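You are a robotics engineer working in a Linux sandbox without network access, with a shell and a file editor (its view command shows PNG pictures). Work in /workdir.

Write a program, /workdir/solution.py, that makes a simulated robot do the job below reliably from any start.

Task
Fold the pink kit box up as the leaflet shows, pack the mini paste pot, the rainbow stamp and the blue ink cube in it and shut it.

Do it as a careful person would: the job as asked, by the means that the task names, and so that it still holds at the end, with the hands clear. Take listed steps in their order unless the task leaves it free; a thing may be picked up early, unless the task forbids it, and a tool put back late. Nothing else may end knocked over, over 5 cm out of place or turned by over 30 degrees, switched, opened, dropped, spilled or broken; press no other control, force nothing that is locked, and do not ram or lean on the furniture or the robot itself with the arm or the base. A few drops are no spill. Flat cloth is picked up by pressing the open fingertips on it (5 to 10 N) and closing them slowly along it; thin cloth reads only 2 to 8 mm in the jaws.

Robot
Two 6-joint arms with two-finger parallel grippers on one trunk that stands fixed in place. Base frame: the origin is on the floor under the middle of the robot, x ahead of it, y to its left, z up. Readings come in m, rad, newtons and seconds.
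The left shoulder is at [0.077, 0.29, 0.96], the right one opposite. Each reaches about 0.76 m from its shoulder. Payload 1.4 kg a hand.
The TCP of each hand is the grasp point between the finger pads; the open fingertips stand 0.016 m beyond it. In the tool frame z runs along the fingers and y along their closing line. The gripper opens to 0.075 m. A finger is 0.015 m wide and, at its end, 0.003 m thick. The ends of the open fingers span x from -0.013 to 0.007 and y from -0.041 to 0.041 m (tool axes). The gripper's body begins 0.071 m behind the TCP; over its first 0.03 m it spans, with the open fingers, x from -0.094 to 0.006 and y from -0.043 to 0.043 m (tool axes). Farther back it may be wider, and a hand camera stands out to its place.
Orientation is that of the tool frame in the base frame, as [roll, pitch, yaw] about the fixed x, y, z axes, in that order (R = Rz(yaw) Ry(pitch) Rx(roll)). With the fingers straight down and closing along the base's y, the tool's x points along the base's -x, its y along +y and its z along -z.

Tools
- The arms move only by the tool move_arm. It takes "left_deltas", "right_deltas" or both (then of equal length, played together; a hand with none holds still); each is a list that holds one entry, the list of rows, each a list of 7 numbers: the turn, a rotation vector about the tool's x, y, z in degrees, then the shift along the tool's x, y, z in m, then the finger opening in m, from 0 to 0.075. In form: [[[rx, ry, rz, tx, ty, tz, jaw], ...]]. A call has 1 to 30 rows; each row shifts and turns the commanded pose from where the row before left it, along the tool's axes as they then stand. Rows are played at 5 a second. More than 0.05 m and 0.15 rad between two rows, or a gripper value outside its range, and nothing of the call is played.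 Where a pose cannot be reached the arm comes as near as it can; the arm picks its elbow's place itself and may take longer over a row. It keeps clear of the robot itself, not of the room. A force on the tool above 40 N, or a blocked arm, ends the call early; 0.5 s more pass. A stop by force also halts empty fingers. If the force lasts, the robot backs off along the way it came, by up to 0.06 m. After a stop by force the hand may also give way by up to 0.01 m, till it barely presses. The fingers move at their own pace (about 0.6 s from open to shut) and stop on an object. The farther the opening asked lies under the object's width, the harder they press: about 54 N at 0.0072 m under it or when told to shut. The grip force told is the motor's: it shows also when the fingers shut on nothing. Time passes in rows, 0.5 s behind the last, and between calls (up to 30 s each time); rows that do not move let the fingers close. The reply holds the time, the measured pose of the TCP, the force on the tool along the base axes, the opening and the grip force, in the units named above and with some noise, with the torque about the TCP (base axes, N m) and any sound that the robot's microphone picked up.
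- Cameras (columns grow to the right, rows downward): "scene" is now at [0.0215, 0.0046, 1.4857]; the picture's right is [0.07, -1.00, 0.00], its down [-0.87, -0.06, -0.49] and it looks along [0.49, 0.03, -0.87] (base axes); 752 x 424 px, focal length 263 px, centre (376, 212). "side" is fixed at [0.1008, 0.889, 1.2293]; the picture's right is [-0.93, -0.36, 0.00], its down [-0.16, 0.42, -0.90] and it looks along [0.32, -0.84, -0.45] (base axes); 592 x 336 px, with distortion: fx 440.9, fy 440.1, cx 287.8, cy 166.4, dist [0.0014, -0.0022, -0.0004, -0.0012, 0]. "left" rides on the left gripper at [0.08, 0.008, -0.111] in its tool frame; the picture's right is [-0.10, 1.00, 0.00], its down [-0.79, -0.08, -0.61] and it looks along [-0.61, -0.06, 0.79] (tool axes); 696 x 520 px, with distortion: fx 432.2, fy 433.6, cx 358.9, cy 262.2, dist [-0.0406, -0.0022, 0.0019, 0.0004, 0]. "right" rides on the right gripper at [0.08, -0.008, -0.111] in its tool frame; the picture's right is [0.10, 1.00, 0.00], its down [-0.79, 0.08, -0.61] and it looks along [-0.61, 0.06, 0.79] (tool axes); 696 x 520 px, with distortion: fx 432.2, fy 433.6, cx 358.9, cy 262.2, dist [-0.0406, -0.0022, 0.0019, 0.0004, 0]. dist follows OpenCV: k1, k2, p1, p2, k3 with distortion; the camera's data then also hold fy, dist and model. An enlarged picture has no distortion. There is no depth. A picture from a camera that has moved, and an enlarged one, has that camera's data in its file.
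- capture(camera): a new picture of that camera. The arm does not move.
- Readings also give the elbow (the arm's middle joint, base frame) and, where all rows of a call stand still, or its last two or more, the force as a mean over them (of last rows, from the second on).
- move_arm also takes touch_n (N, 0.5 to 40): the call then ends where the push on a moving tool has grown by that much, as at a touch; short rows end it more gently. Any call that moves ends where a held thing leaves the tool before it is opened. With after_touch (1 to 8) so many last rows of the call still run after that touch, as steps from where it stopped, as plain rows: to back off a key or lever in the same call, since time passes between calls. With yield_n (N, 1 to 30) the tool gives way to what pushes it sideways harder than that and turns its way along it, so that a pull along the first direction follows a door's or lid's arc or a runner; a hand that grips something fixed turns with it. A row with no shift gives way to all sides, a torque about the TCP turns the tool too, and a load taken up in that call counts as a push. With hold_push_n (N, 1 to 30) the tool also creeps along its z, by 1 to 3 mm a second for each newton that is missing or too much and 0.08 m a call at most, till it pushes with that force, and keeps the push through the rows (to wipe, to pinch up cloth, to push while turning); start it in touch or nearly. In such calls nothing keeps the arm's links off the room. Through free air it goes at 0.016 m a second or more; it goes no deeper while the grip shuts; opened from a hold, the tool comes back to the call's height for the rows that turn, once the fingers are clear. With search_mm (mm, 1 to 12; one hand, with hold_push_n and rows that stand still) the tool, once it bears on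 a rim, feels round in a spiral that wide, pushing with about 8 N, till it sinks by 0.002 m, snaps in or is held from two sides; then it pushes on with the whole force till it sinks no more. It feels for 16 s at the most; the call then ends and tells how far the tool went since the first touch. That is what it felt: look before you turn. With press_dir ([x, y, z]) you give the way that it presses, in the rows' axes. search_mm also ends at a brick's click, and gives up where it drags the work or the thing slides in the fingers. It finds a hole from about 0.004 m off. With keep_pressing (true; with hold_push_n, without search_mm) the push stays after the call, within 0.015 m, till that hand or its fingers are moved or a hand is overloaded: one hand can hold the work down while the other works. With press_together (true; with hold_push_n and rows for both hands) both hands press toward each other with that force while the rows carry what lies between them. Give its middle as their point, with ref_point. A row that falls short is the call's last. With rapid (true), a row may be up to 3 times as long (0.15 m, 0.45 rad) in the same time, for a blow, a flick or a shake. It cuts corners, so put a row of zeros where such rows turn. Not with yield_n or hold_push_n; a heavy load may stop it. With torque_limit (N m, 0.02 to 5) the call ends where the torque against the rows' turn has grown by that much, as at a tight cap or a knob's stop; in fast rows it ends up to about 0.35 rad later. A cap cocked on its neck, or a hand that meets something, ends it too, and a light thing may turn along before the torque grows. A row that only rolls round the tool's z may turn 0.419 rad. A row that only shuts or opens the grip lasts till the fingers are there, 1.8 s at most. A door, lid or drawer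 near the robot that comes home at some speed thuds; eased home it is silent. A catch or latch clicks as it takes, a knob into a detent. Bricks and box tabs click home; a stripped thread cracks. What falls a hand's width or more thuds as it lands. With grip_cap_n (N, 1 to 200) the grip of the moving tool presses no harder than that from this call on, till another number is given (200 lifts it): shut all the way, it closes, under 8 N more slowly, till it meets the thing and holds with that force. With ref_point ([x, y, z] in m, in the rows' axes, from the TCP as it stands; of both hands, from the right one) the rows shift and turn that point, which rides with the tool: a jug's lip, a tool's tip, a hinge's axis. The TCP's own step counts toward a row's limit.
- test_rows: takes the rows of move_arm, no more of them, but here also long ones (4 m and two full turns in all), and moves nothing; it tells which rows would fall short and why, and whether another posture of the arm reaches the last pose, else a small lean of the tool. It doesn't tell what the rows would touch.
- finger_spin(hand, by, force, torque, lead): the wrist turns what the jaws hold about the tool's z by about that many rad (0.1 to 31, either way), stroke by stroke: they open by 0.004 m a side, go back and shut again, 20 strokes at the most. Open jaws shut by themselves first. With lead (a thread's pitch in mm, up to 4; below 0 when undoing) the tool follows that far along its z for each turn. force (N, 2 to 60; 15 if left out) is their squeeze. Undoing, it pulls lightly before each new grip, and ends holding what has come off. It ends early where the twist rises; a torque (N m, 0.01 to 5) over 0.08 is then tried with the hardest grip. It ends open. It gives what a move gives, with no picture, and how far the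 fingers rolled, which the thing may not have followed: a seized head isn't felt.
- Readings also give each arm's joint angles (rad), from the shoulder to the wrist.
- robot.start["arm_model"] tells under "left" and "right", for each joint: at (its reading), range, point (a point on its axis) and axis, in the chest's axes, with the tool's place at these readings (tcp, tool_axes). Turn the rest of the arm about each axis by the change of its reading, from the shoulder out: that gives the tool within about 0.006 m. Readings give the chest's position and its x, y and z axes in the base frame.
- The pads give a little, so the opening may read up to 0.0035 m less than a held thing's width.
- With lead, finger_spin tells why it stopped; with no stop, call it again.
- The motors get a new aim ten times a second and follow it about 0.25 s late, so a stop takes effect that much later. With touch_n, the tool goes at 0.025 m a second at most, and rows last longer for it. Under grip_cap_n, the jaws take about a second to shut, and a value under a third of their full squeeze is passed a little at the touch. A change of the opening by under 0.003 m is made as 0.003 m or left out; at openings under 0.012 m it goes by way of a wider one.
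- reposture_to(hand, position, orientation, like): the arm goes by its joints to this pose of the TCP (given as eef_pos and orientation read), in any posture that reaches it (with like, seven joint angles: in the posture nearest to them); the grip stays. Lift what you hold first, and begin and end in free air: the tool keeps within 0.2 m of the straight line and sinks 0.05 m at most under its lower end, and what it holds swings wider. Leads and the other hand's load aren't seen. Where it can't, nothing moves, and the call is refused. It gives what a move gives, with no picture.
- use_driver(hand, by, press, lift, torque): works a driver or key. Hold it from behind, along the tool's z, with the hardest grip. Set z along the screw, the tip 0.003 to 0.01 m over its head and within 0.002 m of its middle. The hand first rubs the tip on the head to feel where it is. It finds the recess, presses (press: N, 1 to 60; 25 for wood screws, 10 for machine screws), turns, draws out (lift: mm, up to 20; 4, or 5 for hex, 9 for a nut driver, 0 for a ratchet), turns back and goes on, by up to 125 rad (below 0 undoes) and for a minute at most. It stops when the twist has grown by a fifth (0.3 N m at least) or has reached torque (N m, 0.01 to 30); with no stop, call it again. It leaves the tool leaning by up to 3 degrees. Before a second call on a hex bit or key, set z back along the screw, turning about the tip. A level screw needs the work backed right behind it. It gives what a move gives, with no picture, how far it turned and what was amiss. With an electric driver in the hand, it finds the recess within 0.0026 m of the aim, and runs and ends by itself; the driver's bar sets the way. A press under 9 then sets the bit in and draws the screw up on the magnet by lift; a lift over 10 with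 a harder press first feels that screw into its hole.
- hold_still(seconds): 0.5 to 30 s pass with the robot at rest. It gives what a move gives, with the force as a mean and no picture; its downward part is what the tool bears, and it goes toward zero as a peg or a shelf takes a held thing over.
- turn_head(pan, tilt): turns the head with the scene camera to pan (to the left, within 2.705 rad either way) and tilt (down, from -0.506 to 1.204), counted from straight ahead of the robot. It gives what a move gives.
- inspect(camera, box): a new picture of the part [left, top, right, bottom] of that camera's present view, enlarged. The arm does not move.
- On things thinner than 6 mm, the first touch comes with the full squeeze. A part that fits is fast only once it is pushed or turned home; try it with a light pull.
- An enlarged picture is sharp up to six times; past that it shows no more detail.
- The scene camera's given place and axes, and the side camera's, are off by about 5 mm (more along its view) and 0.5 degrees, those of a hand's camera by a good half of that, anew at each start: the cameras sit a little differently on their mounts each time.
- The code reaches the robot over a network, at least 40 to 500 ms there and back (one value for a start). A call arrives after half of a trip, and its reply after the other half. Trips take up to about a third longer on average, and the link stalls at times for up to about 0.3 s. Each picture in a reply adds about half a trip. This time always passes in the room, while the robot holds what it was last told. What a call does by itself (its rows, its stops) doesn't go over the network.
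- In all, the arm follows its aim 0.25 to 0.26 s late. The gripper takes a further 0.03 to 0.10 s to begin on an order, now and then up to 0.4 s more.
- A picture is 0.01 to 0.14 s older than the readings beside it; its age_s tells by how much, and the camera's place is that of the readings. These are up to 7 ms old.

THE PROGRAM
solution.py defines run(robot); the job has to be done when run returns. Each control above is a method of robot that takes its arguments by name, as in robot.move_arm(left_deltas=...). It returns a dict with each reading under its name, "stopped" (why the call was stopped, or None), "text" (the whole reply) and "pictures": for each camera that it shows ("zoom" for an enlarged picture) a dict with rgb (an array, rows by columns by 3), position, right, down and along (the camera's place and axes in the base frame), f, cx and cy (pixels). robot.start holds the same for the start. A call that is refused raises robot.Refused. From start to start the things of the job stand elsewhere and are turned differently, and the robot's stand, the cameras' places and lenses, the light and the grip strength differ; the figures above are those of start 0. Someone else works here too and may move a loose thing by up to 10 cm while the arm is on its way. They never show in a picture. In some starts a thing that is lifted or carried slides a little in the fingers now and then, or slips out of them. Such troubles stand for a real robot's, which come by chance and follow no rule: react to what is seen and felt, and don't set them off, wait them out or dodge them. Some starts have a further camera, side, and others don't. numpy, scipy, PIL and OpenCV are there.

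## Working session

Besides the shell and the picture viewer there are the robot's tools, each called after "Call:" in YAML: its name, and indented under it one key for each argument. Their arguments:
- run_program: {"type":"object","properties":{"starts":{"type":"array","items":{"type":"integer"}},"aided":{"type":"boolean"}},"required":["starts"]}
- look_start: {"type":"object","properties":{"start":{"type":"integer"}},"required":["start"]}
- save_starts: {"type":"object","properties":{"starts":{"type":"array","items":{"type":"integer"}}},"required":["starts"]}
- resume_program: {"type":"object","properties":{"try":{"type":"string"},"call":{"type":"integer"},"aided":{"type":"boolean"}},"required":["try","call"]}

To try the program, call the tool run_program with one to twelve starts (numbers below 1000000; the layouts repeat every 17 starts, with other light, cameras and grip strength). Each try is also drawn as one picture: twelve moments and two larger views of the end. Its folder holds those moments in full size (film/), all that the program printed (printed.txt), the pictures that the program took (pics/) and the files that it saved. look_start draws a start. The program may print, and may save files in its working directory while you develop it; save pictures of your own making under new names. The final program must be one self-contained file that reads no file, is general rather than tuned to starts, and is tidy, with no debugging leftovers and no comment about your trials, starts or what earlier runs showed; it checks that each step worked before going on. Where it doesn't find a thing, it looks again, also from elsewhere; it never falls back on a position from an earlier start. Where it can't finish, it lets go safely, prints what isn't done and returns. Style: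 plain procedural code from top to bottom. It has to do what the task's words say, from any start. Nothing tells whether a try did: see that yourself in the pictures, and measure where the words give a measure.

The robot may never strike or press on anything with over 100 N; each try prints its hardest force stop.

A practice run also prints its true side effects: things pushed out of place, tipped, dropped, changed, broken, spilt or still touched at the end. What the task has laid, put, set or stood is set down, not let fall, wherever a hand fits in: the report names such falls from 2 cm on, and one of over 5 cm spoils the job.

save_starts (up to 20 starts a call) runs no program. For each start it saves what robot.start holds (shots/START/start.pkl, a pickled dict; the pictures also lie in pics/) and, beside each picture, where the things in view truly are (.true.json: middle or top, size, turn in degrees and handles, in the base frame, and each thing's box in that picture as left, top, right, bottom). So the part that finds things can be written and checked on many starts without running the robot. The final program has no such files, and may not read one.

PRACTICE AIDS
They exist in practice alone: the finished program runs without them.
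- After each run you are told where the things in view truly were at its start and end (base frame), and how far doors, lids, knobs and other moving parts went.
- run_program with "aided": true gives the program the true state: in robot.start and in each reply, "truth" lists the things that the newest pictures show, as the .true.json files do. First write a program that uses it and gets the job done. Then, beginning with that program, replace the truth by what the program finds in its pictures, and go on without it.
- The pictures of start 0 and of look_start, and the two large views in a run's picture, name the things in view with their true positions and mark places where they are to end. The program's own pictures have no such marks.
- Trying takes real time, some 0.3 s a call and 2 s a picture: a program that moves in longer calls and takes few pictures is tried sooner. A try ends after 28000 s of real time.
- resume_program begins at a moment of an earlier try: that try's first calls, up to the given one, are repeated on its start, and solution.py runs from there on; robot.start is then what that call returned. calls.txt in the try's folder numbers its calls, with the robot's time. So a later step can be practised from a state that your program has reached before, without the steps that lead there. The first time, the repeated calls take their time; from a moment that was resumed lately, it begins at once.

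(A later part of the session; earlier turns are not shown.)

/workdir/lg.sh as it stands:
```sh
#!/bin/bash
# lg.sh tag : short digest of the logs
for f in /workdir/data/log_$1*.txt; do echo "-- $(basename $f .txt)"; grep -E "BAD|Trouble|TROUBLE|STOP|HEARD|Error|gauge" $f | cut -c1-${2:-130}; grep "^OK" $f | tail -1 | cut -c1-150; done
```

```bash
cd /workdir; ./lg.sh h | cut -c1-220 | head -150
```

```text
-- log_h1
gauge [-1.6 -0.4  0.4] board [-2.9 -7.3 -0. ] 0.42 [-0.1  0.3  0.6 -0.2 -0.7 -2.2] [-0.3  1.  -0.2 -4.2 -0.3  2.5]
LOOK 163 l  B 1/0.1>1/0.0 rs 84>87(80) BAD
Trouble: the hands find no way to fold the left back ear
HEARD 344 heard: click, click
OK shut the lid 624 fw=90 wt=90 iw=90 bw=86 l=94 flap=88 ls=90 lfe=90 lbe=83 llw=95 rs=90 rfe=90 rbe=96 rlw=92 1425s
-- log_h11
gauge [0.  0.8 0.5] board [-0.2 -1.5  0. ] -0.09 [-0.2  0.   0.7  5.2 -0.5  0.7] [-0.1  0.3 -0.1  0.2 -1.2  2.8]
Trouble: right hand out of reach, approached as far as the arm can: row 12 (row 12: the arm would meet the other arm; short by 0.0
STOP 447 stopped in row 1 (right hand): the held thing left the tool; the commanded pose is now the measured one
HEARD 457 heard: click, click
LOOK 516 l H B 5/1.2>2/1.0 bw 3>-10(-32) lbe 88>80(87) BAD
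LOOK 647 r  B 2/0.2>4/0.1 [3, -3, 0][0, 0, 0] BAD
LOOK 666 r  B 3/0.1>5/0.2 [3, -3, 0][0, 0, 0] l 7>4(7) cube 9 BAD
LOOK 742 lr  B 2/0.1>1/0.0 flap 88>73(86) lbe 88>85(90) llw 95>88(93) BAD
OK shut the lid 742 fw=90 wt=90 iw=90 bw=87 l=92 flap=73 ls=90 lfe=90 lbe=85 llw=88 rs=90 rfe=90 rbe=100 rlw=93 1944s
-- log_h13
gauge [-1.7 -0.6 -0.2] board [-2.6  0.9  0. ] -0.02 [ 0.   0.3 -0.1  1.1  0.3  1. ] [ 0.   0.1  0.1 -1.6 -0.7 -3.6]
LOOK 368 r H B 2/0.2>1/0.0 ls 90>95(90) lfe 85>91(88) rfe 80>77(84) rbe 82>84(81) BAD
HEARD 393 heard: click, click
LOOK 452 l H B 3/1.0>2/1.3 rlw 7>9(1) BAD
LOOK 602 l  B 2/0.2>3/0.3 rbe 88>89(81) BAD
OK shut the lid 673 fw=90 wt=90 iw=90 bw=86 l=95 flap=88 ls=90 lfe=90 lbe=92 llw=95 rs=90 rfe=90 rbe=85 rlw=93 1549s
-- log_h2
gauge [ 0.2  0.7 -0. ] board [-1.3  1.9  0. ] 0.4 [ 0.2  0.7  0.4  0.8  0.1 -2.4] [-0.3  0.1  0.4 -2.  -0.8  0.1]
HEARD 390 heard: click, click
LOOK 664 lr  B 2/0.3>1/0.1 flap 88>74(86) BAD
OK shut the lid 664 fw=90 wt=90 iw=90 bw=87 l=92 flap=74 ls=90 lfe=90 lbe=80 llw=95 rs=90 rfe=90 rbe=96 rlw=95 1619s
-- log_h3
gauge [-0.  -0.3 -0.3] board [-1.7  3.8  0. ] -0.14 [ 0.4  0.2  0.1 -3.7  1.2 -2. ] [ 0.4 -0.4  0.4 -1.1  2.3  1.7]
LOOK 152 lr  B 7/3.4>4/3.0 [0, 1, -4][0, -3, 0] llw 0>0(-12) BAD
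LOOK 176 lr  B 5/2.2>4/2.2 ls 57>58(62) llw 0>0(-11) BAD
LOOK 181 l  B 3/2.1>3/2.1 ls 58>57(62) llw 0>0(-11) rs 83>77(82) BAD
LOOK 195 lr  B 5/2.2>4/2.2 llw 0>0(-11) BAD
LOOK 225 lr  B 4/2.2>4/2.2 llw 0>0(-11) BAD
LOOK 254 lr  B 3/1.9>3/1.9 llw 0>0(-11) BAD
LOOK 281 lr  B 4/2.3>4/2.2 llw 0>0(-11) BAD
LOOK 288 l  B 4/1.9>4/1.9 llw 0>0(-11) BAD
LOOK 307 lr  B 4/2.2>4/2.2 llw 0>0(-11) BAD
LOOK 325 lr  B 5/2.7>4/2.7 lfe 88>87(81) llw 0>0(-12) BAD
LOOK 329 l  B 6/2.8>6/2.8 [1, 1, -6][-1, -3, 0] bw 0>0(-4) lfe 87>88(81) lbe 87>89(85) llw 0>0(-12) rs 73>71(75) BAD
LOOK 338 r H B 4/0.3>1/0.2 bw 0>0(3) ls 80>84(80) lfe 88>88(81) llw 0>0(-12) BAD
LOOK 355 r H B 1/0.3>1/0.3 bw 0>0(3) lfe 88>95(88) llw 0>0(-11) BAD
HEARD 375 heard: click, click
LOOK 387 lr  B 5/2.5>4/2.5 llw 0>0(-11) rlw 29>19(22) BAD
LOOK 391 r  B 4/2.4>4/2.4 [-1, 1, -4][0, -2, 0] BAD
LOOK 429 lr  B 4/2.6>4/2.5 [0, 1, -4][0, -3, 0] llw 0>0(-12) BAD
LOOK 433 r  B 4/2.7>4/2.7 [-1, 1, -4][0, -3, 0] BAD
LOOK 462 lr  B 3/0.0>2/0.2 llw 0>0(-18) BAD
LOOK 481 l H B 1/1.7>3/1.1 llw 0>0(-18) BAD
LOOK 628 r  B 2/0.3>1/0.0 lbe 87>87(100) pot 4? stamp 6? BAD
OK shut the lid 651 fw=90 wt=90 iw=90 bw=86 l=95 flap=88 ls=90 lfe=90 lbe=86 llw=95 rs=90 rfe=90 rbe=86 rlw=95 1542s
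-- log_h4
gauge [-1.2  0.2 -1.1] board [-1.1  3.4 -0. ] 0.31 [0.5 0.7 0.  1.  2.6 1.6] [ 0.4 -0.1  0.7  0.1  1.   2.6]
Trouble: the rainbow stamp is not to be seen
LOOK 208 r  B 0/0.0>1/0.1 fw 0>6(0) iw 1>-10(0) BAD
LOOK 315 r  B 0/0.1>1/0.1 iw -0>9(0) BAD
LOOK 350 r H B 2/0.2>1/0.0 fw 25>31(22) iw -1>-14(1) rbe 86>88(85) BAD
HEARD 384 heard: click, click
LOOK 452 l H B 1/1.2>3/3.4 [-1, -1, -3][-2, 2, 0] bw 0>-3(-8) BAD
LOOK 456 l H B 2/3.4>1/3.3 [-1, 1, 1][2, 2, 0] l -7>-7(-2) BAD
LOOK 489 l H B 1/3.3>9/7.1 [-1, -2, -8][-7, 0, 0] bw 29>33(23) BAD
LOOK 525 l H B 2/2.7>10/7.7 [0, -2, -10][-8, 1, 0] bw 22>32(22) BAD
LOOK 594 r  B 2/0.1>1/0.3 flap 64>64(60) pot 7? cube 11 BAD
LOOK 642 r  B 2/0.3>2/0.3 flap 64>64(60) lbe 91>90(87) pot 9 cube 5 BAD
LOOK 686 lr  B 2/0.5>3/0.0 l 92>90(94) flap 88>95(86) llw 91>86(93) pot 9? BAD
OK shut the lid 686 fw=90 wt=90 iw=90 bw=88 l=90 flap=95 ls=90 lfe=90 lbe=80 llw=86 rs=90 rfe=90 rbe=100 rlw=85 1768s
-- log_h6
gauge [-1.8  0.6 -2.4] board [-3.  -7.7  0. ] -0.43 [-0.9  0.3 -0.   4.4 -2.8  1.7] [-0.3 -0.2  0.5  4.  -1.3 -0.8]
LOOK 361 r H B 1/0.2>1/0.1 rfe 87>94(87) pot 5? BAD
HEARD 378 heard: click, click
LOOK 469 l H B 4/1.1>5/2.2 [0, -3, -4][-2, 1, 0] BAD
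LOOK 506 l H B 4/0.8>4/1.7 [0, -3, -4][-2, 0, 0] BAD
LOOK 511 l H B 3/0.8>6/0.9 [0, -4, -5][0, 1, 0] l 3>1(4) BAD
LOOK 639 lr  B 0/0.1>5/0.0 [1, 5, 0][0, 0, 0] l 92>88(94) flap 88>70(86) BAD
OK shut the lid 639 fw=90 wt=90 iw=90 bw=91 l=88 flap=70 ls=90 lfe=90 lbe=90 llw=95 rs=90 rfe=90 rbe=90 rlw=95 1548s
-- log_h7
TROUBLE left hand out of reach, approached as far as the arm can: row 1 (row 1: the arm would meet the robot's body; short by 0.00
OK trouble 31  67s
-- log_h9
gauge [-1.5  0.6 -1.5] board [-1.9 -5.4  0. ] -0.29 [-0.1  0.2  0.5 -0.2 -0.3  0.9] [ 0.2  0.1 -0.3  2.7  0.8  1.4]
LOOK 96 l  B 4/2.7>7/1.1 [-2, -2, -6][-1, -1, 0] ls 0>0(-3) BAD
Trouble: right hand out of reach, approached as far as the arm can: row 18 (row 18: the arm would meet the other arm; short by 0.0
LOOK 345 r H B 0/0.8>1/0.0 iw -0>3(0) llw 18>12(18) pot 11 BAD
Trouble: the inner wall has not rolled over
HEARD 421 heard: click, click
LOOK 607 l H B 2/0.3>4/0.3 [0, -3, -3][0, 0, 0] stamp 4? BAD
LOOK 670 lr  B 1/0.1>1/0.0 flap 62>68(59) pot 11? BAD
LOOK 674 r  B 1/0.0>1/0.0 flap 68>68(59) pot 11? BAD
LOOK 691 lr  B 1/0.0>1/0.0 flap 68>69(59) BAD
LOOK 695 r  B 1/0.0>1/0.0 flap 69>69(59) BAD
LOOK 706 l H B 1/0.1>2/0.4 l 7>3(6) flap 69>69(59) BAD
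OK shut the lid 745 fw=90 wt=90 iw=90 bw=83 l=95 flap=88 ls=90 lfe=90 lbe=85 llw=88 rs=90 rfe=90 rbe=99 rlw=95 1763s
```

```bash
cd /workdir; cat dev/core.py dev/ctl.py; cat mk.sh dev/fresh.txt
```

```text
import numpy as np, cv2
from scipy.optimize import least_squares
from scipy.spatial import KDTree
from scipy.spatial.distance import cdist
from scipy.spatial.transform import Rotation
H = ('left', 'right')
S = {}
X, Y, Z = np.eye(3)
DOWN = np.diag([-1., 1, -1])
class Trouble(Exception):
    """A step did not go as it should."""
# ---- poses (all of these take one or many) ---------------------------------------------
inv = np.linalg.inv
def unit(v):
    return v / np.maximum(1e-9, np.linalg.norm(v, axis=-1, keepdims=True))
def dot(a, b):
    return (a * b).sum(-1, keepdims=True)
def grid(*axes):
    return [a.ravel() for a in np.meshgrid(*[np.array(a, float) for a in axes])]
def turns(axis, deg):
    """Rotation matrices about one axis."""
    K = np.cross(np.eye(3), unit(np.array(axis, float))); t = np.radians(deg)[..., None, None]
    return np.eye(3) + np.sin(t) * K + (1 - np.cos(t)) * (K @ K)
def poses(R, p, at=(0, 0, 0)):
    """Poses with the rotations R whose own point `at` lies on p."""
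    p = p - (R @ np.array(at, float)[..., None])[..., 0]; G = np.zeros(p.shape[:-1] + (4, 4))
    G[..., :3, :3] = R; G[..., :3, 3] = p; G[..., 3, 3] = 1
    return G
def tf(M, P):
    """Points under a pose."""
    P = np.asarray(P, float)
    return M[..., :3, :3] @ P + M[..., :3, 3] if P.ndim == 1 else P @ np.swapaxes(M[..., :3, :3], -1, -2) + M[..., None, :3, 3]
def rv(M):
    return Rotation.from_matrix(M[..., :3, :3]).as_rotvec()
def Rv(v):
    return Rotation.from_rotvec(v).as_matrix()
def nudge(x):
    """Poses from rotation vectors and shifts."""
    return poses(Rv(x[..., :3]), x[..., 3:6])
def moved(G, d):
    return poses(G[..., :3, :3], G[..., :3, 3] + d)
def backed(G, d):
    """Poses of a tool drawn back along its fingers."""
    return moved(G, -d * G[..., :3, 2])
def between(A, B, t, at=(0, 0, 0)):
    return poses(A[:3, :3] @ Rv(rv(inv(A) @ B) * t), tf(A, at) * (1 - t) + tf(B, at) * t, at)
def apart(A, B, at=(0, 0, 0)):
    """How far two poses differ: metres and degrees."""
    return np.linalg.norm(tf(A, at) - tf(B, at)), np.degrees(np.linalg.norm(rv(inv(A) @ B)))
def nearest(P, Q):
    """How far each of the points P is from the nearest of Q."""
    return KDTree(Q).query(P)[0]
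def piecemeal(function, items, *arguments):
    """Work through a long array a part at a time."""
    return np.concatenate([function(items[i:i + 1000], *arguments) for i in range(0, len(items), 1000)])
# ---- the arms' kinematics ------------------------------------------------------------------
JOINTS = [0, 1, 3, 4, 5, 6]
TIP = np.array([0.001, 0, 0.016])
WRIST = np.array([-0.044, 0, -0.166])
def make_arm(start, h):
    m = start['arm_model'][h]; chest = np.array(start['chest position'])
    a = dict(at=np.array(m['at'])[JOINTS], range=np.array(m['range'])[JOINTS], point=np.array(m['point'])[JOINTS] + chest, axis=unit(np.array(m['axis'])[JOINTS]),
             tool=poses(Rv(rv(np.array(m['tool_axes']).T)), m['tcp'] + chest), screw=np.zeros((6, 4, 4)), error=np.zeros(18))
    a['screw'][:, :3, :3] = np.cross(np.eye(3), a['axis'][:, None]); a['screw'][:, :3, 3] = np.cross(a['point'], a['axis'])
    angles, _, axes = arm_angles(a, a['tool']); a['sign'] = np.sign(dot(axes, a['axis'])[:, 0]); a['zero'] = a['at'] - a['sign'] * angles
    a['safe'] = a['range'] + np.outer([0, 0, 0, 0, 1, 0], [0.15, -0.15]); a['safe'][2, 0] = a['zero'][2] + 0.3
    return a
def chain(a, q):
    """The tool's pose for the joint angles q, a point on each joint's axis, and the axes."""
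    t = (np.asarray(q) - a['at'])[..., None, None]; M = np.eye(4) + np.sin(t) * a['screw'] + (1 - np.cos(t)) * (a['screw'] @ a['screw'])
    for i in range(1, 6): M[..., i, :, :] = M[..., i - 1, :, :] @ M[..., i, :, :]
    return M[..., 5, :, :] @ a['tool'], np.einsum('...ij,...j', M[..., :3, :3], a['point']) + M[..., :3, 3], np.einsum('...ij,...j', M[..., :3, :3], a['axis'])
def fk(a, q):
    return chain(a, q)[0]
def ik(a, G, q):
    """Joint angles near q that put the tool at G."""
    for _ in range(30):
        M, P, A = chain(a, q); e = np.r_[G[:3, 3] - M[:3, 3], 0.2 * rv(G @ inv(M))]
        if np.linalg.norm(e) < 2e-5: break
        J = np.c_[np.cross(A, M[:3, 3] - P), 0.2 * A].T; d = np.linalg.solve(J.T @ J + 1e-5 * np.eye(6), J.T @ e)
        q = q + d * min(1, 0.5 / np.abs(d).max())
    return q
def arm_angles(a, G):
    """Plain geometric angles that put the tool at the poses G, the arm's joint centres, and its axes."""
    W = tf(G, WRIST); x, z = G[..., :3, 0], G[..., :3, 2]; base = a['point'][0]
    psi = np.arctan2(W[..., 1] - base[1], W[..., 0] - base[0]); u = np.stack([np.cos(psi), np.sin(psi), 0 * psi], -1); n = np.cross(Z, u)
    pitch = np.arctan2((z * u).sum(-1), z[..., 2]) % (2 * np.pi) - np.pi / 2
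    e = np.cos(pitch)[..., None] * u - np.sin(pitch)[..., None] * Z; across = np.cross(e, n)
    shoulder = np.r_[base[:2], a['point'][1][2]] + 0.02 * u; J4 = W - 0.0742 * e; d = J4 - shoulder
    L1, L2 = np.linalg.norm(np.diff(a['point'][1:4], axis=0), axis=1); D = np.linalg.norm(d, axis=-1); dip = np.arctan2(-d[..., 2], (d * u).sum(-1))
    upper = dip - np.arccos(np.clip((L1 ** 2 + D ** 2 - L2 ** 2) / (2 * L1 * D), -1, 1)); lower = dip + np.arccos(np.clip((L2 ** 2 + D ** 2 - L1 ** 2) / (2 * L2 * D), -1, 1))
    elbow = shoulder + L1 * (np.cos(upper)[..., None] * u - np.sin(upper)[..., None] * Z)
    angles = np.stack([psi, upper, lower - upper, pitch - lower, np.arcsin(np.clip((z * n).sum(-1), -1, 1)), np.arctan2((x * np.cross(z, across)).sum(-1), (x * across).sum(-1))], -1)
    return angles, np.stack([shoulder, elbow, J4, J4 + 0.05 * across, W + 0.05 * across, W], -2), np.stack([Z + 0 * u, n, n, n, across, z], -2)
def misread(a, q, error=None):
    """How far the joints truly stand from the readings q: by an offset each, and as if the arm's foot were a little displaced."""
    error = a['error'] if error is None else error; _, P, A = chain(a, q)
    J = np.swapaxes(np.concatenate([A, np.cross(A, a['point'][0] - P)], -1), -1, -2)
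    d = np.linalg.solve(J + 1e-9 * np.eye(6), np.broadcast_to(error[6:12, None], J.shape[:-1] + (1,)))[..., 0]
    return error[:6] + d * 0.15 / np.maximum(0.15, np.abs(d).max(-1, keepdims=True))
def as_read(a, q, rounds=6):
    """The readings at which the joints truly stand at q."""
    read = q - a['error'][:6]
    for _ in range(rounds): read = q - misread(a, read)
    return read
def margin(a, q, limits='range'):
    """How far the joints stay from their limits, both truly and by their readings."""
    inside = lambda q: np.minimum(q - a[limits][:, 0], a[limits][:, 1] - q).min(-1); room = np.array(inside(q)); k = room > 0
    room[k] = np.minimum(room[k], inside(as_read(a, q[k], 1)))
    return room
def postures(h, G):
    """Joint angles for poses of a hand."""
    a = S['arm'][h]; middle = a['range'].mean(1)
    return (a['sign'] * arm_angles(a, G)[0] + a['zero'] - middle + np.pi) % (2 * np.pi) - np.pi + middle
def room(h, G):
    return margin(S['arm'][h], postures(h, G), 'safe')
def other(h):
    return 'left' if h == 'right' else 'right'
# ---- driving the soft arms ---------------------------------------------------------------
BAND = np.radians([0.28, 1.0, 0.75, 0.6, 0.5, 0.45])  # how far friction keeps each joint from its command
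PLAY = np.radians([0.11, 0.06, 0.03, 0.04, 0.06, 0.03])
FLEX = np.radians([0, 0.045, 0.03, 0.25, 0.4, 0])
STIFF = np.array([75, 75, 75, 11, 10, 8.])
def sag(a, q):
    """How far the links hang from their motors under their own weight."""
    M, P, A = chain(a, q); middles = np.array([*(P[1:4] + P[2:5]) / 2, P[5], tf(M, [-0.04, 0, -0.09])]); weights = np.array([14.4, 9.6, 4.6, 3.9, 6.9])
    torque = np.array([0] + [np.cross(weights[j - 1:] @ (middles[j - 1:] - P[j]), -Z) @ A[j] for j in range(1, 6)])
    return FLEX * torque + np.radians([0, 0, 0, 0.1, 0.07, 0.1]) * np.tanh(torque / 0.08)
def setup(robot):
    S.update(robot=robot, arm={h: make_arm(robot.start, h) for h in H}, held={}, things={}, missing=set(SIZES), seen=dict(FLAT), heard='', locked=False, again=0)
    S['balance'] = {c: white_balance(robot.start['pictures'][c]['rgb']) for c in ('scene', *H)}; take(robot.start, H)
    for h, a in S['arm'].items(): a.update(up=BAND + PLAY, down=-BAND - PLAY, jaw=min(0.075, gap(h)), mount=inv(read_pose(robot.start, h)) @ camera_pose(robot.start['pictures'][h]))
def read_pose(reply, h):
    return poses(Rotation.from_euler('xyz', reply[h + '_orientation']).as_matrix(), np.array(reply[h + '_eef_pos']))
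def take(reply, stopped=()):
    """Take in a reply's readings; the hands that were stopped are now told to stay where they are."""
    S['r'] = reply
    for h, a in S['arm'].items():
        a['read'] = ik(a, read_pose(reply, h), np.array(reply[h + '_joint angles'])[JOINTS])
        if h in stopped: a['sent'] = a['read']
        q = a['read'] + misread(a, a['read']); a['cmd'] = a['sent'] + misread(a, a['sent']); a['sag'] = sag(a, q)
        a['give'] = a['sag'] - PLAY * np.clip(2 * (a['cmd'] - q) / BAND, -1, 1); a['q'] = q + a['give']
        if h in stopped: a.update(aim=a['q'], push=np.zeros(3))
def call(control, **arguments):
    """Use one of the robot's controls, and note the sounds in its reply."""
    try: reply = getattr(S['robot'], control)(**arguments)
    except S['robot'].Refused as refusal: raise Trouble(refusal)
    S['heard'] += ' '.join(line for line in reply['text'].split('\n') if 'heard' in line); logcall(control, reply)
    return reply
def attempt(action, *arguments):
    """Do something that may fail; says whether it went well."""
    try: action(*arguments)
    except (Trouble, ValueError, LookupError) as trouble: print('Trouble:', trouble); note(*[t.name for t in traceback.extract_tb(trouble.__traceback__)][1:]); return False
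    return True
def dwell(seconds):
    take(call('hold_still', seconds=seconds))
def here(h):
    return fk(S['arm'][h], S['arm'][h]['q'])
def aim(h):
    return fk(S['arm'][h], S['arm'][h]['aim'])
def miss(h):
    return tf(here(h), TIP) - tf(aim(h), TIP)
def lag(a):
    return a['cmd'] + a['sag'] - a['q']
def gap(h):
    return S['r'][h + '_finger_gap']
def shortened(rows):
    """The rows with others put between them wherever a step would be too long."""
    ways = {h: np.vstack([np.r_[S['arm'][h]['sent'], 0], r]) for h, r in rows.items()}; cuts = 1
    for h, r in ways.items():
        G = fk(S['arm'][h], r[:, :6]); D = inv(G[:-1]) @ G[1:]
        cuts = np.maximum(cuts, np.maximum(np.linalg.norm(D[:, :3, 3], axis=1) / 0.045, np.linalg.norm(rv(D), axis=1) / 0.135).astype(int) + 1)
    return {h: np.array([np.r_[q, b[6]] for a, b, n in zip(r, r[1:], cuts) for q in np.linspace(a[:6], b[:6], n + 1)[1:]]) for h, r in ways.items()}
def play(rows, **options):
    """Play rows of six joint readings and an opening for each hand; go on where the robot stops because a grip has emptied."""
    while len(next(iter(rows.values()))):
        rows = shortened(rows); deltas = {}
        for h, r in rows.items():
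            a = S['arm'][h]; G = fk(a, np.vstack([a['sent'], r[:30, :6]])); D = inv(G[:-1]) @ G[1:]
            deltas[h + '_deltas'] = [np.c_[np.degrees(rv(D)), D[:, :3, 3], np.clip(r[:30, 6], 0, 0.075)].tolist()]
        try: reply = call('move_arm', **deltas, **options)
        except Trouble:
            for h in rows: S['arm'][h]['aim'] = S['arm'][h]['q']
            raise
        why = str(reply['stopped'] or ''); short = [line for line in reply['text'].split('\n') if 'out of reach' in line]
        for h, r in rows.items(): S['arm'][h].update(sent=r[:30][-1, :6], jaw=r[:30][-1, 6])
        if 'left the tool' in why:
            idle = {h: np.r_[a['sent'], a['jaw']][None] for h, a in S['arm'].items() if h not in rows}
            for h, a in S['arm'].items(): a['sent'] = ik(a, read_pose(reply, h), a['read'])
            take(reply); rows = {h: r[int(why.split('row ')[1].split()[0]) - 1:] for h, r in rows.items()}
            if idle: play(idle)
        elif why or short: take(reply, H if why else rows); raise Trouble(why + ' '.join(short))
        else: take(reply); rows = {h: r[30:] for h, r in rows.items()}
def send(commands, **options):
    """Send lists of (joint command, opening) to the hands."""
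    n = max(len(c) for c in commands.values()); rows = {}
    for h, c in commands.items():
        a = S['arm'][h]; q, jaws = map(np.array, zip(*c, *c[-1:] * (n - len(c))))
        rows[h] = np.c_[np.clip(as_read(a, q), a['range'][:, 0] + 0.004, a['range'][:, 1] - 0.004), jaws]
    play(rows, **options)
def anchor(h):
    """Give a hand its command anew as a whole pose, should the steps sent no longer add up to it."""
    a = S['arm'][h]; G = fk(a, a['sent']); turn = Rotation.from_matrix(G[:3, :3]).as_euler('xyz'); note('ANCHOR', h, np.degrees(lag(a)).round(1))
    take(call('reposture_to', hand=h, position=G[:3, 3].tolist(), orientation=turn.tolist(), like=np.insert(a['sent'], 2, 0).tolist())); note(np.degrees(lag(a)).round(1))
def grip(h, opening, newton=None):
    send({h: [(S['arm'][h]['cmd'], opening)]}, **({} if newton is None else {'grip_cap_n': newton}))
def tip_jacobian(a, q):
    M, P, A = chain(a, q)
    return np.cross(A, tf(M, TIP) - P).T
def lead(a, path, push):
    """Joint commands for a joint path, led by the lag from friction and by the push to be exerted (one for the end, or one for each point)."""
    middle, half = (a['up'] + a['down']) / 2, (a['up'] - a['down']) / 2; push = np.array(push, float); out = []
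    drag, last = (a['drag'], a['aim']) if a['push'].any() else (np.clip((lag(a) - middle) / half, -1, 1), a['q'])
    if push.ndim == 1: push = [a['push'] + (push - a['push']) * min(1, (k + 1) / min(3, len(path))) for k in range(len(path))]
    for q, force in zip(path, push):
        drag = np.clip(drag + (q - last) / (0.12 * half), -1, 1); last = q
        out.append(q - sag(a, q) + middle + drag * half + force @ tip_jacobian(a, q) / STIFF)
    a.update(push=np.array(force), drag=drag, aim=path[-1])
    return out
def run_joints(paths, jaws={}, push={}):
    send({h: list(zip(lead(S['arm'][h], p, push.get(h, [0, 0, 0])), np.broadcast_to(jaws.get(h, S['arm'][h]['jaw']), len(p)))) for h, p in paths.items()})
def swing(h, stops, jaw):
    """Go through free air by way of these joint angles, and learn from it how far each joint lags."""
    a = S['arm'][h]; path = joint_path([a['aim']] + list(stops)); run_joints({h: list(path)}, {h: jaw})
    if (np.abs(lag(a)) > 1.6 * BAND + 0.01).any() and not S['arm'][other(h)]['push'].any(): attempt(anchor, h)
    d = path[-1] - path[max(0, len(path) - 3)]; e = np.clip(lag(a), -2.5 * BAND, 2.5 * BAND)
    a['up'] = a['up'] + 0.25 * (e - a['up']) * (d > BAND); a['down'] = a['down'] + 0.25 * (e - a['down']) * (d < -BAND)
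    short = np.maximum(0, BAND - (a['up'] - a['down'])) / 2; a['up'] = a['up'] + short; a['down'] = a['down'] - short
def joint_path(stops, step=0.08):
    return np.vstack([np.vstack([np.linspace(a, b, int(np.abs(b - a).max() / step) + 2)[1:], b]) for a, b in zip(stops[:-1], stops[1:])])[:-1]
def line(step=0.01, turn=5, jaws={}, push={}, **ways):
    """Straight moves of the fingertips through poses; both hands keep in step from pose to pose."""
    ways = {h: [aim(h)] + (w if isinstance(w, list) else [w]) for h, w in ways.items()}
    n = max(len(w) for w in ways.values()); ways = {h: w + w[-1:] * (n - len(w)) for h, w in ways.items()}
    cuts = [max(1, *[int(np.ceil(max(np.array(apart(w[k - 1], w[k], TIP)) / [step, turn]) - 1e-6)) for w in ways.values()]) for k in range(1, n)]; paths = {}
    for h, w in ways.items():
        a = S['arm'][h]; G = np.array([between(w[k], w[k + 1], i / cut, TIP) for k, cut in enumerate(cuts) for i in range(1, cut + 1)]); path = [a['aim']]
        for g in G: path.append(ik(a, g, path[-1]))
        paths[h] = np.array(path[1:])
        if np.abs(fk(a, paths[h]) - G).max() > 0.003 or margin(a, paths[h]).min() < min(0, margin(a, a['aim']) - 0.005): raise Trouble('the %s hand cannot reach so far' % h)
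    run_joints(paths, jaws, push)
FEW_JOINTS = [[0], [1], [2], [3], [4], [0, 1], [0, 2], [0, 3], [1, 4], [2, 4], [3, 4], [1, 2], [1, 3], [2, 3], [0, 1, 2], [0, 1, 3], [0, 2, 3], [1, 2, 4], [1, 3, 4], [2, 3, 4]]
def settle(h, within=0.0008):
    """Bring the fingertip onto its aim, moving as few joints as will do."""
    a = S['arm'][h]
    for _ in range(6):
        if np.linalg.norm(miss(h)) < within: break
        J = tip_jacobian(a, a['q']); e = a['aim'] - a['q']; tries = []
        for k in FEW_JOINTS:
            d = np.zeros(6); d[k] = np.linalg.solve(J[:, k].T @ J[:, k] + 0.0009 * np.eye(len(k)), 0.0009 * e[k] - miss(h) @ J[:, k])
            tries.append((np.sum((J @ d + miss(h)) ** 2) + 0.0009 * np.sum((d - e) ** 2) + np.sum((0.14 * BAND[k] * J[:, k]) ** 2), d))
        d = min(tries, key=lambda t: t[0])[1]; now = lag(a)
        send({h: [(a['q'] - a['sag'] + d + np.select([d > 0, d < 0], [np.maximum(now, 0.9 * a['up']), np.minimum(now, 0.9 * a['down'])], 0.6 * now), a['jaw'])]})
#!/bin/bash
# usage: mk.sh [outfile] < body
o=${1:-solution.py}
(cd dev; cat core.py ctl.py geo.py see.py cal.py things.py act.py job?.py dbg.py; cat) > $o; python3 -m py_compile $o
def run(robot):
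    guard(lambda: (begin(robot, 'h', reps=['shut', 'open', 'pressed']), do_job(steps())))
```

```bash
cd /workdir; cat dev/job5.py dev/act.py dev/cal.py
```

```text
# ---- the job ---------------------------------------------------------------------------------
def find_blank():
    """Bring the hands out of the way, and find the flat blank and the board with the scene camera."""
    S['B'] = poses(np.eye(3), np.array([0.4, 0.1, 0.74])); S['board'] = moved(S['B'], 0.2 * X); S['ang'] = dict(FLAT); S['scene fix'] = np.eye(4)
    for h in H: swing(h, [posture(h, REST[h])], 0.075)
    for turn, most in ((0, 180), (180, 40), (0, 180)):
        S['scene'] = call('capture', camera='scene')['pictures']['scene']; v = prepare('scene', S['scene'], camera_pose(S['scene']))
        S['board'] = S['B'] = search_box([v], S['B'] @ poses(turns(Z, turn), 0.15 * Y * (turn > 0)), 0.3, most)
        v = scene_view(tf(S['B'], np.c_[tuple(grid([-0.2, 0.2], [-0.4, 0.42], [0]))])); given = v['M']; S['B'] = slide_to_fit([v], S['B'], FLAT, 0.008)
        if fit_camera(v, 0.02, 0.03, (8, 4, 2, 2)) is not None: break
    else: raise Trouble('the flat blank is not to be seen')
    lift = given[:3, 3] - v['M'][:3, 3]; v['M'] = moved(v['M'], lift); S['board'] = S['B'] = moved(S['B'], lift); S['scene fix'] = v['M'] @ inv(given)
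    find_board([slim(v)])
def lookouts(h, n):
    """Widely different postures, well above the board, from which a hand's camera sees the blank."""
    rng = np.random.default_rng(0); G, way = view_poses(h, S['B'][:3, 3], rng.uniform(0.23, 0.32, (len(stances(49)[0]), 1)))
    G = moved(G, rng.uniform(-1, 1, (len(G), 3)) * [0.04, 0.07, 0]); Q = postures(h, G); Q = Q[(way[:, 2] < -0.72) & (room(h, G) > 0.1) & (G[:, 2, 3] > S['B'][2, 3] + 0.09)]
    Q = Q[clearance(h, Q, 0.075, cloud(), rival_of(h)) > 0.04]; weight = [2, 2, 2, 1.5, 1.5, 1]; picked = [cdist(Q * weight, [Q.mean(0) * weight]).argmin()]
    while len(picked) < n: picked.append(cdist(Q * weight, Q[picked] * weight).min(1).argmax())
    return fk(S['arm'][h], Q[picked[:1] + sorted(picked[1:], key=lambda i: Q[i, 5])])
def calibrate():
    """Learn how the arms truly stand, by looking at the blank with each hand's camera; a hand starts anew if the blank was moved meanwhile."""
    seen = {h: [] for h in H}; first = S['scene fix']; views = []
    for h in H:
        for _ in range(3):
            seen[h], own, a = [], [], S['arm'][h]
            for G in [REST[h], *lookouts(h, 10)]:
                try: travel(h, G, 0.075)
                except Trouble: continue
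                v = hand_view(h); v['M'] = S['B'] @ inv(slide_to_fit([v], S['B'], FLAT, 0.032)) @ v['M']; weights = fit_camera(v, 0.07, 0.03, (24, 16, 8, 4, 2, 2))
                if weights is None: note('no fit'); continue
                v['M'] = inv(S['scene fix']) @ v['M']; seen[h].append((a['read'], a['give'], v['M'], weights)); own.append(slim(v)); misfit = fit_arms(seen, first); note('cal', h, misfit)
            rest(h); was = S['B']; fit_box([scene_view(cloud()[:-1])])
            if len(own) > 5 and apart(was, S['B'])[0] < 0.003: break
            a['error'] = np.zeros(18); take(S['r']); a['aim'] = a['q']
        else: raise Trouble('the %s camera does not see the blank' % h)
        views += own
    share = find_board([{**v, 'M': S['scene fix'] @ v['M']} for v in views]); note('board', share)
    if share < 0.3: raise Trouble('the board is not to be seen')
    look(*H)
def release(h):
    a = S['arm'][h]
    if h in S['held']: return let_go(h)
    if a['push'].any(): press(h)
    if hand_gap(aim(h), a['jaw'], cloud()) < 0.012: grip(h, min(0.075, gap(h) + 0.02 * (gap(h) > 0.0005)), 200); leave(h)
def hands_off():
    """Ease off, set the box down, let go and bring both hands to rest."""
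    for h in sorted(H, key=lambda h: h in S['held']): attempt(release, h)
    for h in sorted(H, key=lambda h: -aim(h)[2, 3]):
        if not attempt(rest, h): attempt(leave, h); attempt(rest, h)
def astray():
    """Whether the box has got far from where it is worked on; if so, it is brought back."""
    place, wall = (tray_at(np.clip(np.degrees(rv(S['B'])[2]), 5, 25)), 'front wall') if S['locked'] else (S['place'], max(SIDES, key=S['ang'].get))
    if S['held'] or S['ang']['back wall'] > 80 or (np.array(apart(S['B'], place)) < [0.04 + 0.04 * S['locked'], 12]).all(): return False
    if cleared([S['B'], place]): carry(wall, place)
    return True
def ensure(what, done, tries, step, *arguments):
    """Do a step, take the hands away and look, until it is seen to be done; each new try goes a somewhat different way."""
    def go():
        if S['missing']: find_missing()
        elif step is start_sides or not astray(): step(*arguments)
    S['again'] = 0
    for _ in range(tries):
        if done(): break
        note('==', what); went_well = attempt(go); S['again'] += not went_well or step not in (start_sides, pack)
        if not went_well: unsure(*HINGES)
        hands_off(); attempt(look, *H)
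    if not done(): raise Trouble('could not ' + what)
    mark(what)
def past(name, deg, slack=0):
    """A check that a panel stands at more than an angle; it asks for less after each try."""
    return lambda: S['ang'][name] > deg - slack * S['again']
def is_shut():
    return all(S['ang'][name] > deg for name, deg in (('back wall', 82), ('lid', 86), ('flap', 45), ('left lid wing', 45), ('right lid wing', 45)))
def steps():
    """The job: what each step is to do, the check for it, how often it may be tried, and the step itself."""
    return [('give both sides their first bend', lambda: min(S['ang'][n] for n in SIDES) > 20, 14, start_sides),
            *[('fold the ' + n, past(n, 76, 1), 4, fold_side, n) for n in SIDES],
            *[('fold the ' + n, past(n, 72, 2), 4, fold_ear, n, 145) for n in ('right front ear', 'right back ear', 'left front ear', 'left back ear')],
            ('roll and lock the front wall', lambda: S['locked'], 5, raise_front),
            *[('set the %s square' % n, past(n, 86, 2), 4, refold, n) for n in ('right back ear', 'left back ear')],
            *[('fold the ' + n, past(n, deg, 2), 4, twist, n) for n, deg in (('right lid wing', 90), ('left lid wing', 90), ('flap', 54))],
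            ('pack the pot, the stamp and the cube', lambda: all(map(packed, SIZES)), 16, pack),
            ('shut the lid', is_shut, 4, shut_lid)]
def do_job(todo):
    """Work the steps off, and say which are left if one cannot be done."""
    while todo and attempt(ensure, *todo[0]): todo.pop(0)
    if todo: hands_off(); print('Not done:', '; '.join(step[0] for step in todo))
# ---- moves -----------------------------------------------------------------------------
REST = {'left': poses(turns(Z, -65) @ turns(Y, -20) @ DOWN, np.array([0.25, 0.44, 0.95])), 'right': poses(turns(Z, 45) @ turns(Y, -28) @ DOWN, np.array([0.31, -0.27, 0.98]))}
BALL = np.array([0.001, 0, 0.0125])  # the middle of the shut fingers' end
def posture(h, G):
    return ik(S['arm'][h], G, postures(h, G))
def clearance(h, Q, jaw, near, rival, shy=0, least=-1):
    """How freely the arm stands at each of the joint angles Q; it stops short once some are under `least`."""
    G = fk(S['arm'][h], Q); balls = arm_balls(h, G, jaw); fixed = np.minimum(room_gap(h, G, balls, shy), balls[:, TIPS, 2].min(1) - S['board'][2, 3] - 0.004)
    if (fixed < least).any(): return fixed
    clear, away = gaps(G, balls, jaw, near, rival).T
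    return np.minimum.reduce([fixed + np.maximum(0, fixed - 0.003), clear, away / 2 - 0.007])
def detours(h, q, *around):
    """Free postures near the joint angles q."""
    a = S['arm'][h]; M = fk(a, q); R = M[:3, :3]; home = Y * np.sign(a['point'][0, 1])
    C = [poses(turn, M[:3, 3] + up * Z + aside * home - back * R[:, 2]) for aside, back in ((0, 0), (0, 0.05), (0.12, 0)) for up in (0, 0.05, 0.11, 0.18) for turn in (R, R @ Rv(rv(R.T @ DOWN) / 2))]
    Q = np.vstack([postures(h, np.array(C[2:] + [REST[h]])), q + np.random.default_rng(0).normal(size=(80, 6)) * [0.35, 0.3, 0.3, 0.3, 0.3, 0.4]]); Q = Q[margin(a, Q, 'safe') > 0.07]
    return list(Q[clearance(h, Q, *around) > 0.015][:30])
def free_way(h, G, *around):
    """Joint angles that lead through free air to the pose G, by way of other postures where something stands between."""
    a = S['arm'][h]
    nodes = [a['aim'], posture(h, G)]; ends = clearance(h, np.array(nodes), *around); known = {}
    def price(i, j):
        if (i, j) not in known:
            Q = joint_path([nodes[i], nodes[j]], 0.04); own = (ends - 0.002 + 0.02 * np.maximum(0, cdist(Q, nodes[:2], 'chebyshev') - 0.2)).min(1); least = np.minimum(0.003, own)
            clear = clearance(h, Q, *around, least); known[i, j] = 200 * max(0, (np.minimum(0.02, own) - clear).max()) if (clear >= least).all() else np.inf
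        return known[i, j]
    way, score = [0, 1], price(0, 1)
    if score > 0:
        nodes += detours(h, nodes[0], *around); n = len(nodes); nodes += detours(h, nodes[1], *around); far = cdist(*[np.array(nodes) * [2, 2, 2, 1, 1, 0.5]] * 2, 'chebyshev') + 0.1; score += far[0, 1]
        ways = [[0, i, 1] for i in range(2, len(nodes))] + [[0, i, j, 1] for i in range(2, n) for j in range(n, len(nodes))]
        for w in sorted(ways, key=lambda w: far[w[:-1], w[1:]].sum()):
            total = far[w[:-1], w[1:]].sum()
            for i, j in [(w[0], w[1]), (w[-2], w[-1]), (w[1], w[2])][:len(w) - 1]:
                if total < score: total += price(i, j)
            if total < score: way, score = w, total
    if score == np.inf: note('ends', ends, len(nodes)); raise Trouble('the %s hand finds no free way' % h)
    return [nodes[i] for i in way[1:]]
def travel(h, G, jaw=None):
    """Swing to the pose G; if the robot finds the way too near its body, take a wider one."""
    a = S['arm'][h]; jaw = a['jaw'] if jaw is None else jaw; around = max(jaw, gap(h) * (jaw == a['jaw'])), cloud(), rival_of(h)
    for shy in (0, 0.012, 0.025):
        way = free_way(h, G, *around, shy)
        if jaw < a['jaw'] - 0.003: grip(h, jaw)
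        try: return swing(h, way, jaw)
        except Trouble as trouble:
            if 'body' not in str(trouble) or shy > 0.02: raise
def leave(h):
    """Draw a hand away from the box along the freest straight line."""
    A = aim(h); jaw = S['arm'][h]['jaw']; near = cloud(); a, b, d = grid([-0.8, -0.4, 0, 0.4, 0.8], [-0.8, -0.4, 0, 0.4, 0.8], [0.05, 0.08])
    way = np.c_[a, b, -np.ones(len(a))] @ A[:3, :3].T; way = unit(np.vstack([way, way + Z])) * np.r_[d, d][:, None]
    G = moved(A, way[:, None] * np.array([0.15, 0.3, 0.5, 0.75, 1])[:, None]); clear = hand_gap(G, jaw, near[np.linalg.norm(near - A[:3, 3], axis=1) < 0.25])
    cost = (np.maximum(0, [0.004, 0.006, 0.01, 0.015, 0.025] - clear) * [600, 400, 200, 100, 100]).sum(1) + np.where(way[:, 2] < 0, np.inf, 0) + 0.3 * np.tile(np.hypot(a, b), 2)
    i, score = best(h, G[:, 2:], jaw, cost, near, -0.01)
    line(**{h: G[i if score < np.inf else (cost + 30 * np.maximum(0, 0.05 - room(h, G).min(1))).argmin(), -1]})
def resting_now(h):
    return np.abs(aim(h) - REST[h]).max() < 0.01
def rest(h):
    if not resting_now(h): travel(h, REST[h], 0.075 * (hand_gap(aim(h), 0.075, cloud()) > 0.01) or None)
def view_poses(h, target, far):
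    """Poses from which a hand's camera sees a point past its fingers, and the way that it then looks."""
    R = stances(49)[0]; mount = S['arm'][h]['mount']; way = R @ unit(mount[:3, :3] @ [0, -0.25, 1])
    return poses(R, target - far * way, mount[:3, 3]), way
def view(h, target):
    """Look at a point from aslant with a hand's camera."""
    G, way = view_poses(h, target, 0.3); cost = 10 * np.abs(0.85 + way[:, 2]) + 0.2 * np.abs(postures(h, G) - S['arm'][h]['aim']).max(1)
    travel(h, G[choose('look', h, G[:, None], 0.075, cost, need=0.03)], 0.075)
    return look(h)
def look_again(name, h, most=0.02):
    """Look from close by; gives the shift that a plan for this panel or thing needs."""
    was = panel(name); seen = look(h); off = np.linalg.norm(tf(panel(name), DOTS[name]) - tf(was, DOTS[name]), axis=1).max()
    if name in SIZES and name not in seen: S['missing'].add(name); raise Trouble('the %s is not to be seen' % name)
    if off > most: raise Trouble('the %s lies %.0f mm from where it was expected' % (name, 1000 * off))
    return panel(name) @ inv(was)
def bear(h, push, way):
    """Add to a hand's push until its fingertip has truly come as far along `way` as it is aimed."""
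    for _ in range(4):
        short = -miss(h) @ way
        if abs(short) < 0.001: break
        push = push + way * np.clip(200 * short + 0.5 * np.sign(short), -2, 2); press(h, push)
def press(h, push=(0, 0, 0), rows=2):
    """Push without moving, or stop pushing."""
    line(**{h: [aim(h)] * rows}, push={h: push})
# ---- holding the box down with shut fingers ---------------------------------------------------
def pin_spots(name, backing=None):
    """Poses in which shut fingers stand on a flat panel, and their cost; with `backing`, their shank touches that side's top edge."""
    R, lean = stances(49); at, out, along = crease(name); G = poses(R, at + (CARD / 2 + 0.003) * Z, BALL); steps = np.arange(-2, 3) * 0.025
    s, r, k = grid(np.arange(-4, 5) * 0.016, [0], range(len(R))) if backing else grid(steps, steps if name == 'floor' else [0.02, 0.028], range(len(R))); k = k.astype(int)
    if backing:
        side = tf(fold(backing, min(86, S['ang'][backing] + 3)), DOTS[backing]); _, out, along = crease(backing)
        for _ in range(9): G = moved(G, hand_gap(G, 0, side)[:, None] * out)
    G = moved(G[k], s[:, None] * along + r[:, None] * out); cost = lean[k] / 40 + 6 * np.hypot(s, r)
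    if backing: cost[hand_gap(G, 0, side[(side[:, 2] > 0.048) & (np.abs(side[:, 1]) < 0.072)]) > 0.0015] = np.inf
    return panel(name) @ G, cost
def pin_plan(h, spots, rival, near):
    """Where shut fingers best hold a panel down, clear of the other arm's coming motion."""
    G, cost = spots; away = nearest(tf(G, [-0.03, 0, -0.11]), rival[::3, :3])
    cost = cost + 25 * np.maximum(0, 0.17 - away) + np.where((on_board(tf(G, TIP)) > 0.012) & may_push(h, G, -18 * Z), 0, np.inf)
    G = np.stack([moved(G, 0.075 * Z), G], 1); i, score = best(h, G, 0, cost, near, rival=rival)
    return G[i], score
def with_pin(hands, G, jaw, cost, near, states=(), name='floor', backing=None):
    """The best of the motions G that leaves the other hand room to hold a panel: score, hand, index and the other hand's poses."""
    found = (np.inf, None, 0, None); body = tf(G[:, G.shape[1] // 2], [-0.044, 0, -0.15])[:, 1] - S['B'][1, 3]
    spots = pin_spots(name, backing); around = [cloud([name]), np.vstack([cloud([name, backing], *s) for s in [state(), *states]])]
    for h in hands:
        across = np.maximum(0, 0.15 + body * (1 if h == 'right' else -1)); tried = set()
        for shy in (2, 12, 40):
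            i, score = best(h, G, jaw, cost + shy * across, near, 0.002, [], 30); score -= shy * across[i]
            if score >= found[0] or i in tried: continue
            P, more = pin_plan(other(h), spots, swept(h, G[i], jaw), around); tried.add(i)
            if score + more < found[0]: found = (score + more, h, i, P)
    return found
def pin(h, G, force=16):
    line(**{h: moved(G, 0.008 * Z)}, step=0.02); settle(h, 0.002); line(**{h: G}, step=0.004); press(h, -force * Z, 3)
def unpin(h):
    press(h, rows=3); line(**{h: moved(aim(h), 0.075 * Z)}, step=0.02)
# ---- holding the box by a panel -----------------------------------------------------------------
def pinches(name, along, depth, slant):
    """Grips on a panel's faces, in the flat frame: `along` its crease, `depth` from it, fingers at a slant; both ways round."""
    at, out, axis = crease(name); along, depth, slant, flip = grid(along, depth, slant, [0, 180]); R = turns(Z, slant) @ np.array([axis, Z, -out]).T @ turns(Z, flip)
    return poses(R, at + along[:, None] * axis + depth[:, None] * out), along, slant
def wall_grips(name):
    G, along, slant = pinches(name, np.arange(-0.06, 0.061, 0.015), [0.036], np.arange(-50, 51, 10))
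    return moved(G, 0.0023 * Z * (name == 'front wall')), np.abs(slant) / 40 + 8 * np.abs(along)
def hold_motions(name, states, grips):
    """Motions that take a panel as it now is and bring it through the states, and the points that they have to keep clear of."""
    states = [state()] + states; G = panel_path(name, states) @ grips[:, None]
    return np.concatenate([backed(G[:, :1], 0.05), G], 1), [cloud(FRONT if name in FRONT else [name], *s) for s in states[:1] + states]
def can_follow(h, states):
    name, held = S['held'][h]; G, near = hold_motions(name, states, held[None])
    return best(h, G[:, 1:], 0.006, 0, near[1:], 0.001)[1] < 6
def took(h, name):
    """Note how a hand, as it truly stands, holds a panel."""
    a = S['arm'][h]; a.update(aim=a['q'], push=np.zeros(3))
    if gap(h) < 0.0005: S['held'].pop(h, None); raise Trouble('the %s hand holds nothing of the %s' % (h, name))
    G = inv(panel(name)) @ aim(h); y = Z * np.sign(G[2, 1])
    S['held'][h] = (name, poses(Rv(np.cross(G[:3, 1], y)) @ G[:3, :3], np.r_[G[:2, 3], CARD / 2 + 0.0023 * (name == 'front wall')]))
def grasp(h, name, G, jaw=0.03):
    travel(h, backed(G, 0.045), jaw); G = look_again(name, h) @ G
    line(**{h: backed(G, 0.032)}); settle(h, 0.0015); line(**{h: G}, step=0.007); settle(h, 0.0015); grip(h, 0, 200); took(h, name); rep(h, 'held')
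def hold(wall, states, hands=H, y=None):
    """Have a wall in a grip that can bring the box through the states; a grip that will not do is changed."""
    for h in list(S['held']):
        if can_follow(h, states): return h
        let_go(h); rest(h); look(h)
    grips, cost = wall_grips(wall); G, near = hold_motions(wall, states, grips)
    if y is not None: cost = cost + 25 * np.abs(grips[:, 1, 3] - y)
    (i, score), h = min([(best(h, G, 0.012, cost, near, 0.002, []), h) for h in hands], key=lambda plan: plan[0][1]); note('hold', wall, h, score)
    if score == np.inf: raise Trouble('no hand finds a grip on the ' + wall)
    rest(other(h)); grasp(h, wall, G[i, 1])
    return h
def follow(states, push={}):
    """Bring the box through the states with the hands that hold it."""
    ways = {h: [] for h in S['held']}
    for B, ang in states:
        n = int((max(abs(ang[k] - S['ang'][k]) for k in ang) + apart(B, S['B'])[1]) / 8) + 1
        steps = [(between(S['B'], B, t), {k: S['ang'][k] * (1 - t) + ang[k] * t for k in ang}) for t in np.arange(1, n + 1) / n]
        for h, (name, held) in S['held'].items(): ways[h] += list(panel_path(name, steps) @ held)
        S['B'], S['ang'] = B, dict(ang)
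    line(step=0.012, turn=4, push=push, **ways)
    for h in ways:
        if gap(h) < 0.0005: raise Trouble('the %s has slipped out of the %s hand' % (S['held'].pop(h)[0], h))
def let_go(h):
    if len(S['held']) == 1 and lifted(): attempt(follow, [state(lying())])
    S['held'].pop(h, None); press(h); grip(h, 0.024); leave(h)
# ---- calibration ---------------------------------------------------------------------------
FLAT = dict.fromkeys(PANELS, 0.)
def fit_camera(v, turn, shift, reaches):
    """Fit a camera's pose to the flat blank; gives the weights of that pose, or nothing if the blank is not well seen."""
    _, _, cov, off = fit_edges([v], S['B'], FLAT, np.r_[np.zeros(6 + len(HINGES)), [turn] * 3, [shift] * 3], reaches)
    if (np.abs(off) < 0.5).sum() < max(50, 0.7 * len(off)): return None
    return np.linalg.cholesky(inv(0.1 * cov[-6:, -6:] + np.diag(np.repeat([0.002, 0.0006], 3) ** 2))).T
def fit_arms(seen, first):
    """Find the arms' errors, and the scene camera's (first guess: `first`), from the poses in which the hand cameras saw the blank."""
    spread = np.r_[np.tile(np.r_[np.radians([0.6, 0.6, 0.6, 4, 2.5, 3, 0.4, 1, 0.4]), [0.025] * 3, [0.005] * 3, [0.003] * 3], 2), 0.008, 0.008, 0.008, 0.01]
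    middle = S['B'][:3, 3]; place = lambda x: poses(Rv(x[36] * Z), middle + x[37:], middle) @ first
    def misfit(z):
        x = z * spread; out = [z]
        for error, (h, a) in zip((x[:18], x[18:36]), S['arm'].items()):
            G = poses(DOWN, np.array([0.35, a['point'][0, 1], 0.87])); q = postures(h, G)
            out.append((fk(a, q + misread(a, q, error)) - G)[:3, 3] / 0.003)
            if not seen[h]: continue
            read, give, M, W = map(np.array, zip(*seen[h]))
            E = inv(place(x) @ M) @ fk(a, read + misread(a, read, error) + give) @ a['mount'] @ nudge(error[12:])
            out.append(np.einsum('nij,nj->ni', W, np.c_[rv(E), E[:, :3, 3]]).ravel())
        return np.concatenate(out)
    fit = least_squares(misfit, np.zeros(40), loss='soft_l1', f_scale=2, max_nfev=25); x = fit.x * spread; D = place(x) @ inv(S['scene fix'])
    for name in ('B', 'board', 'scene fix'): S[name] = D @ S[name]
    for name, thing in S['things'].items(): S['things'][name] = D @ thing
    for error, a in zip((x[:18], x[18:36]), S['arm'].values()): a['error'] = error
    take(S['r'])
    for a in S['arm'].values(): a['aim'] = a['q']
    return np.abs(fit.fun[40:]).mean()
```

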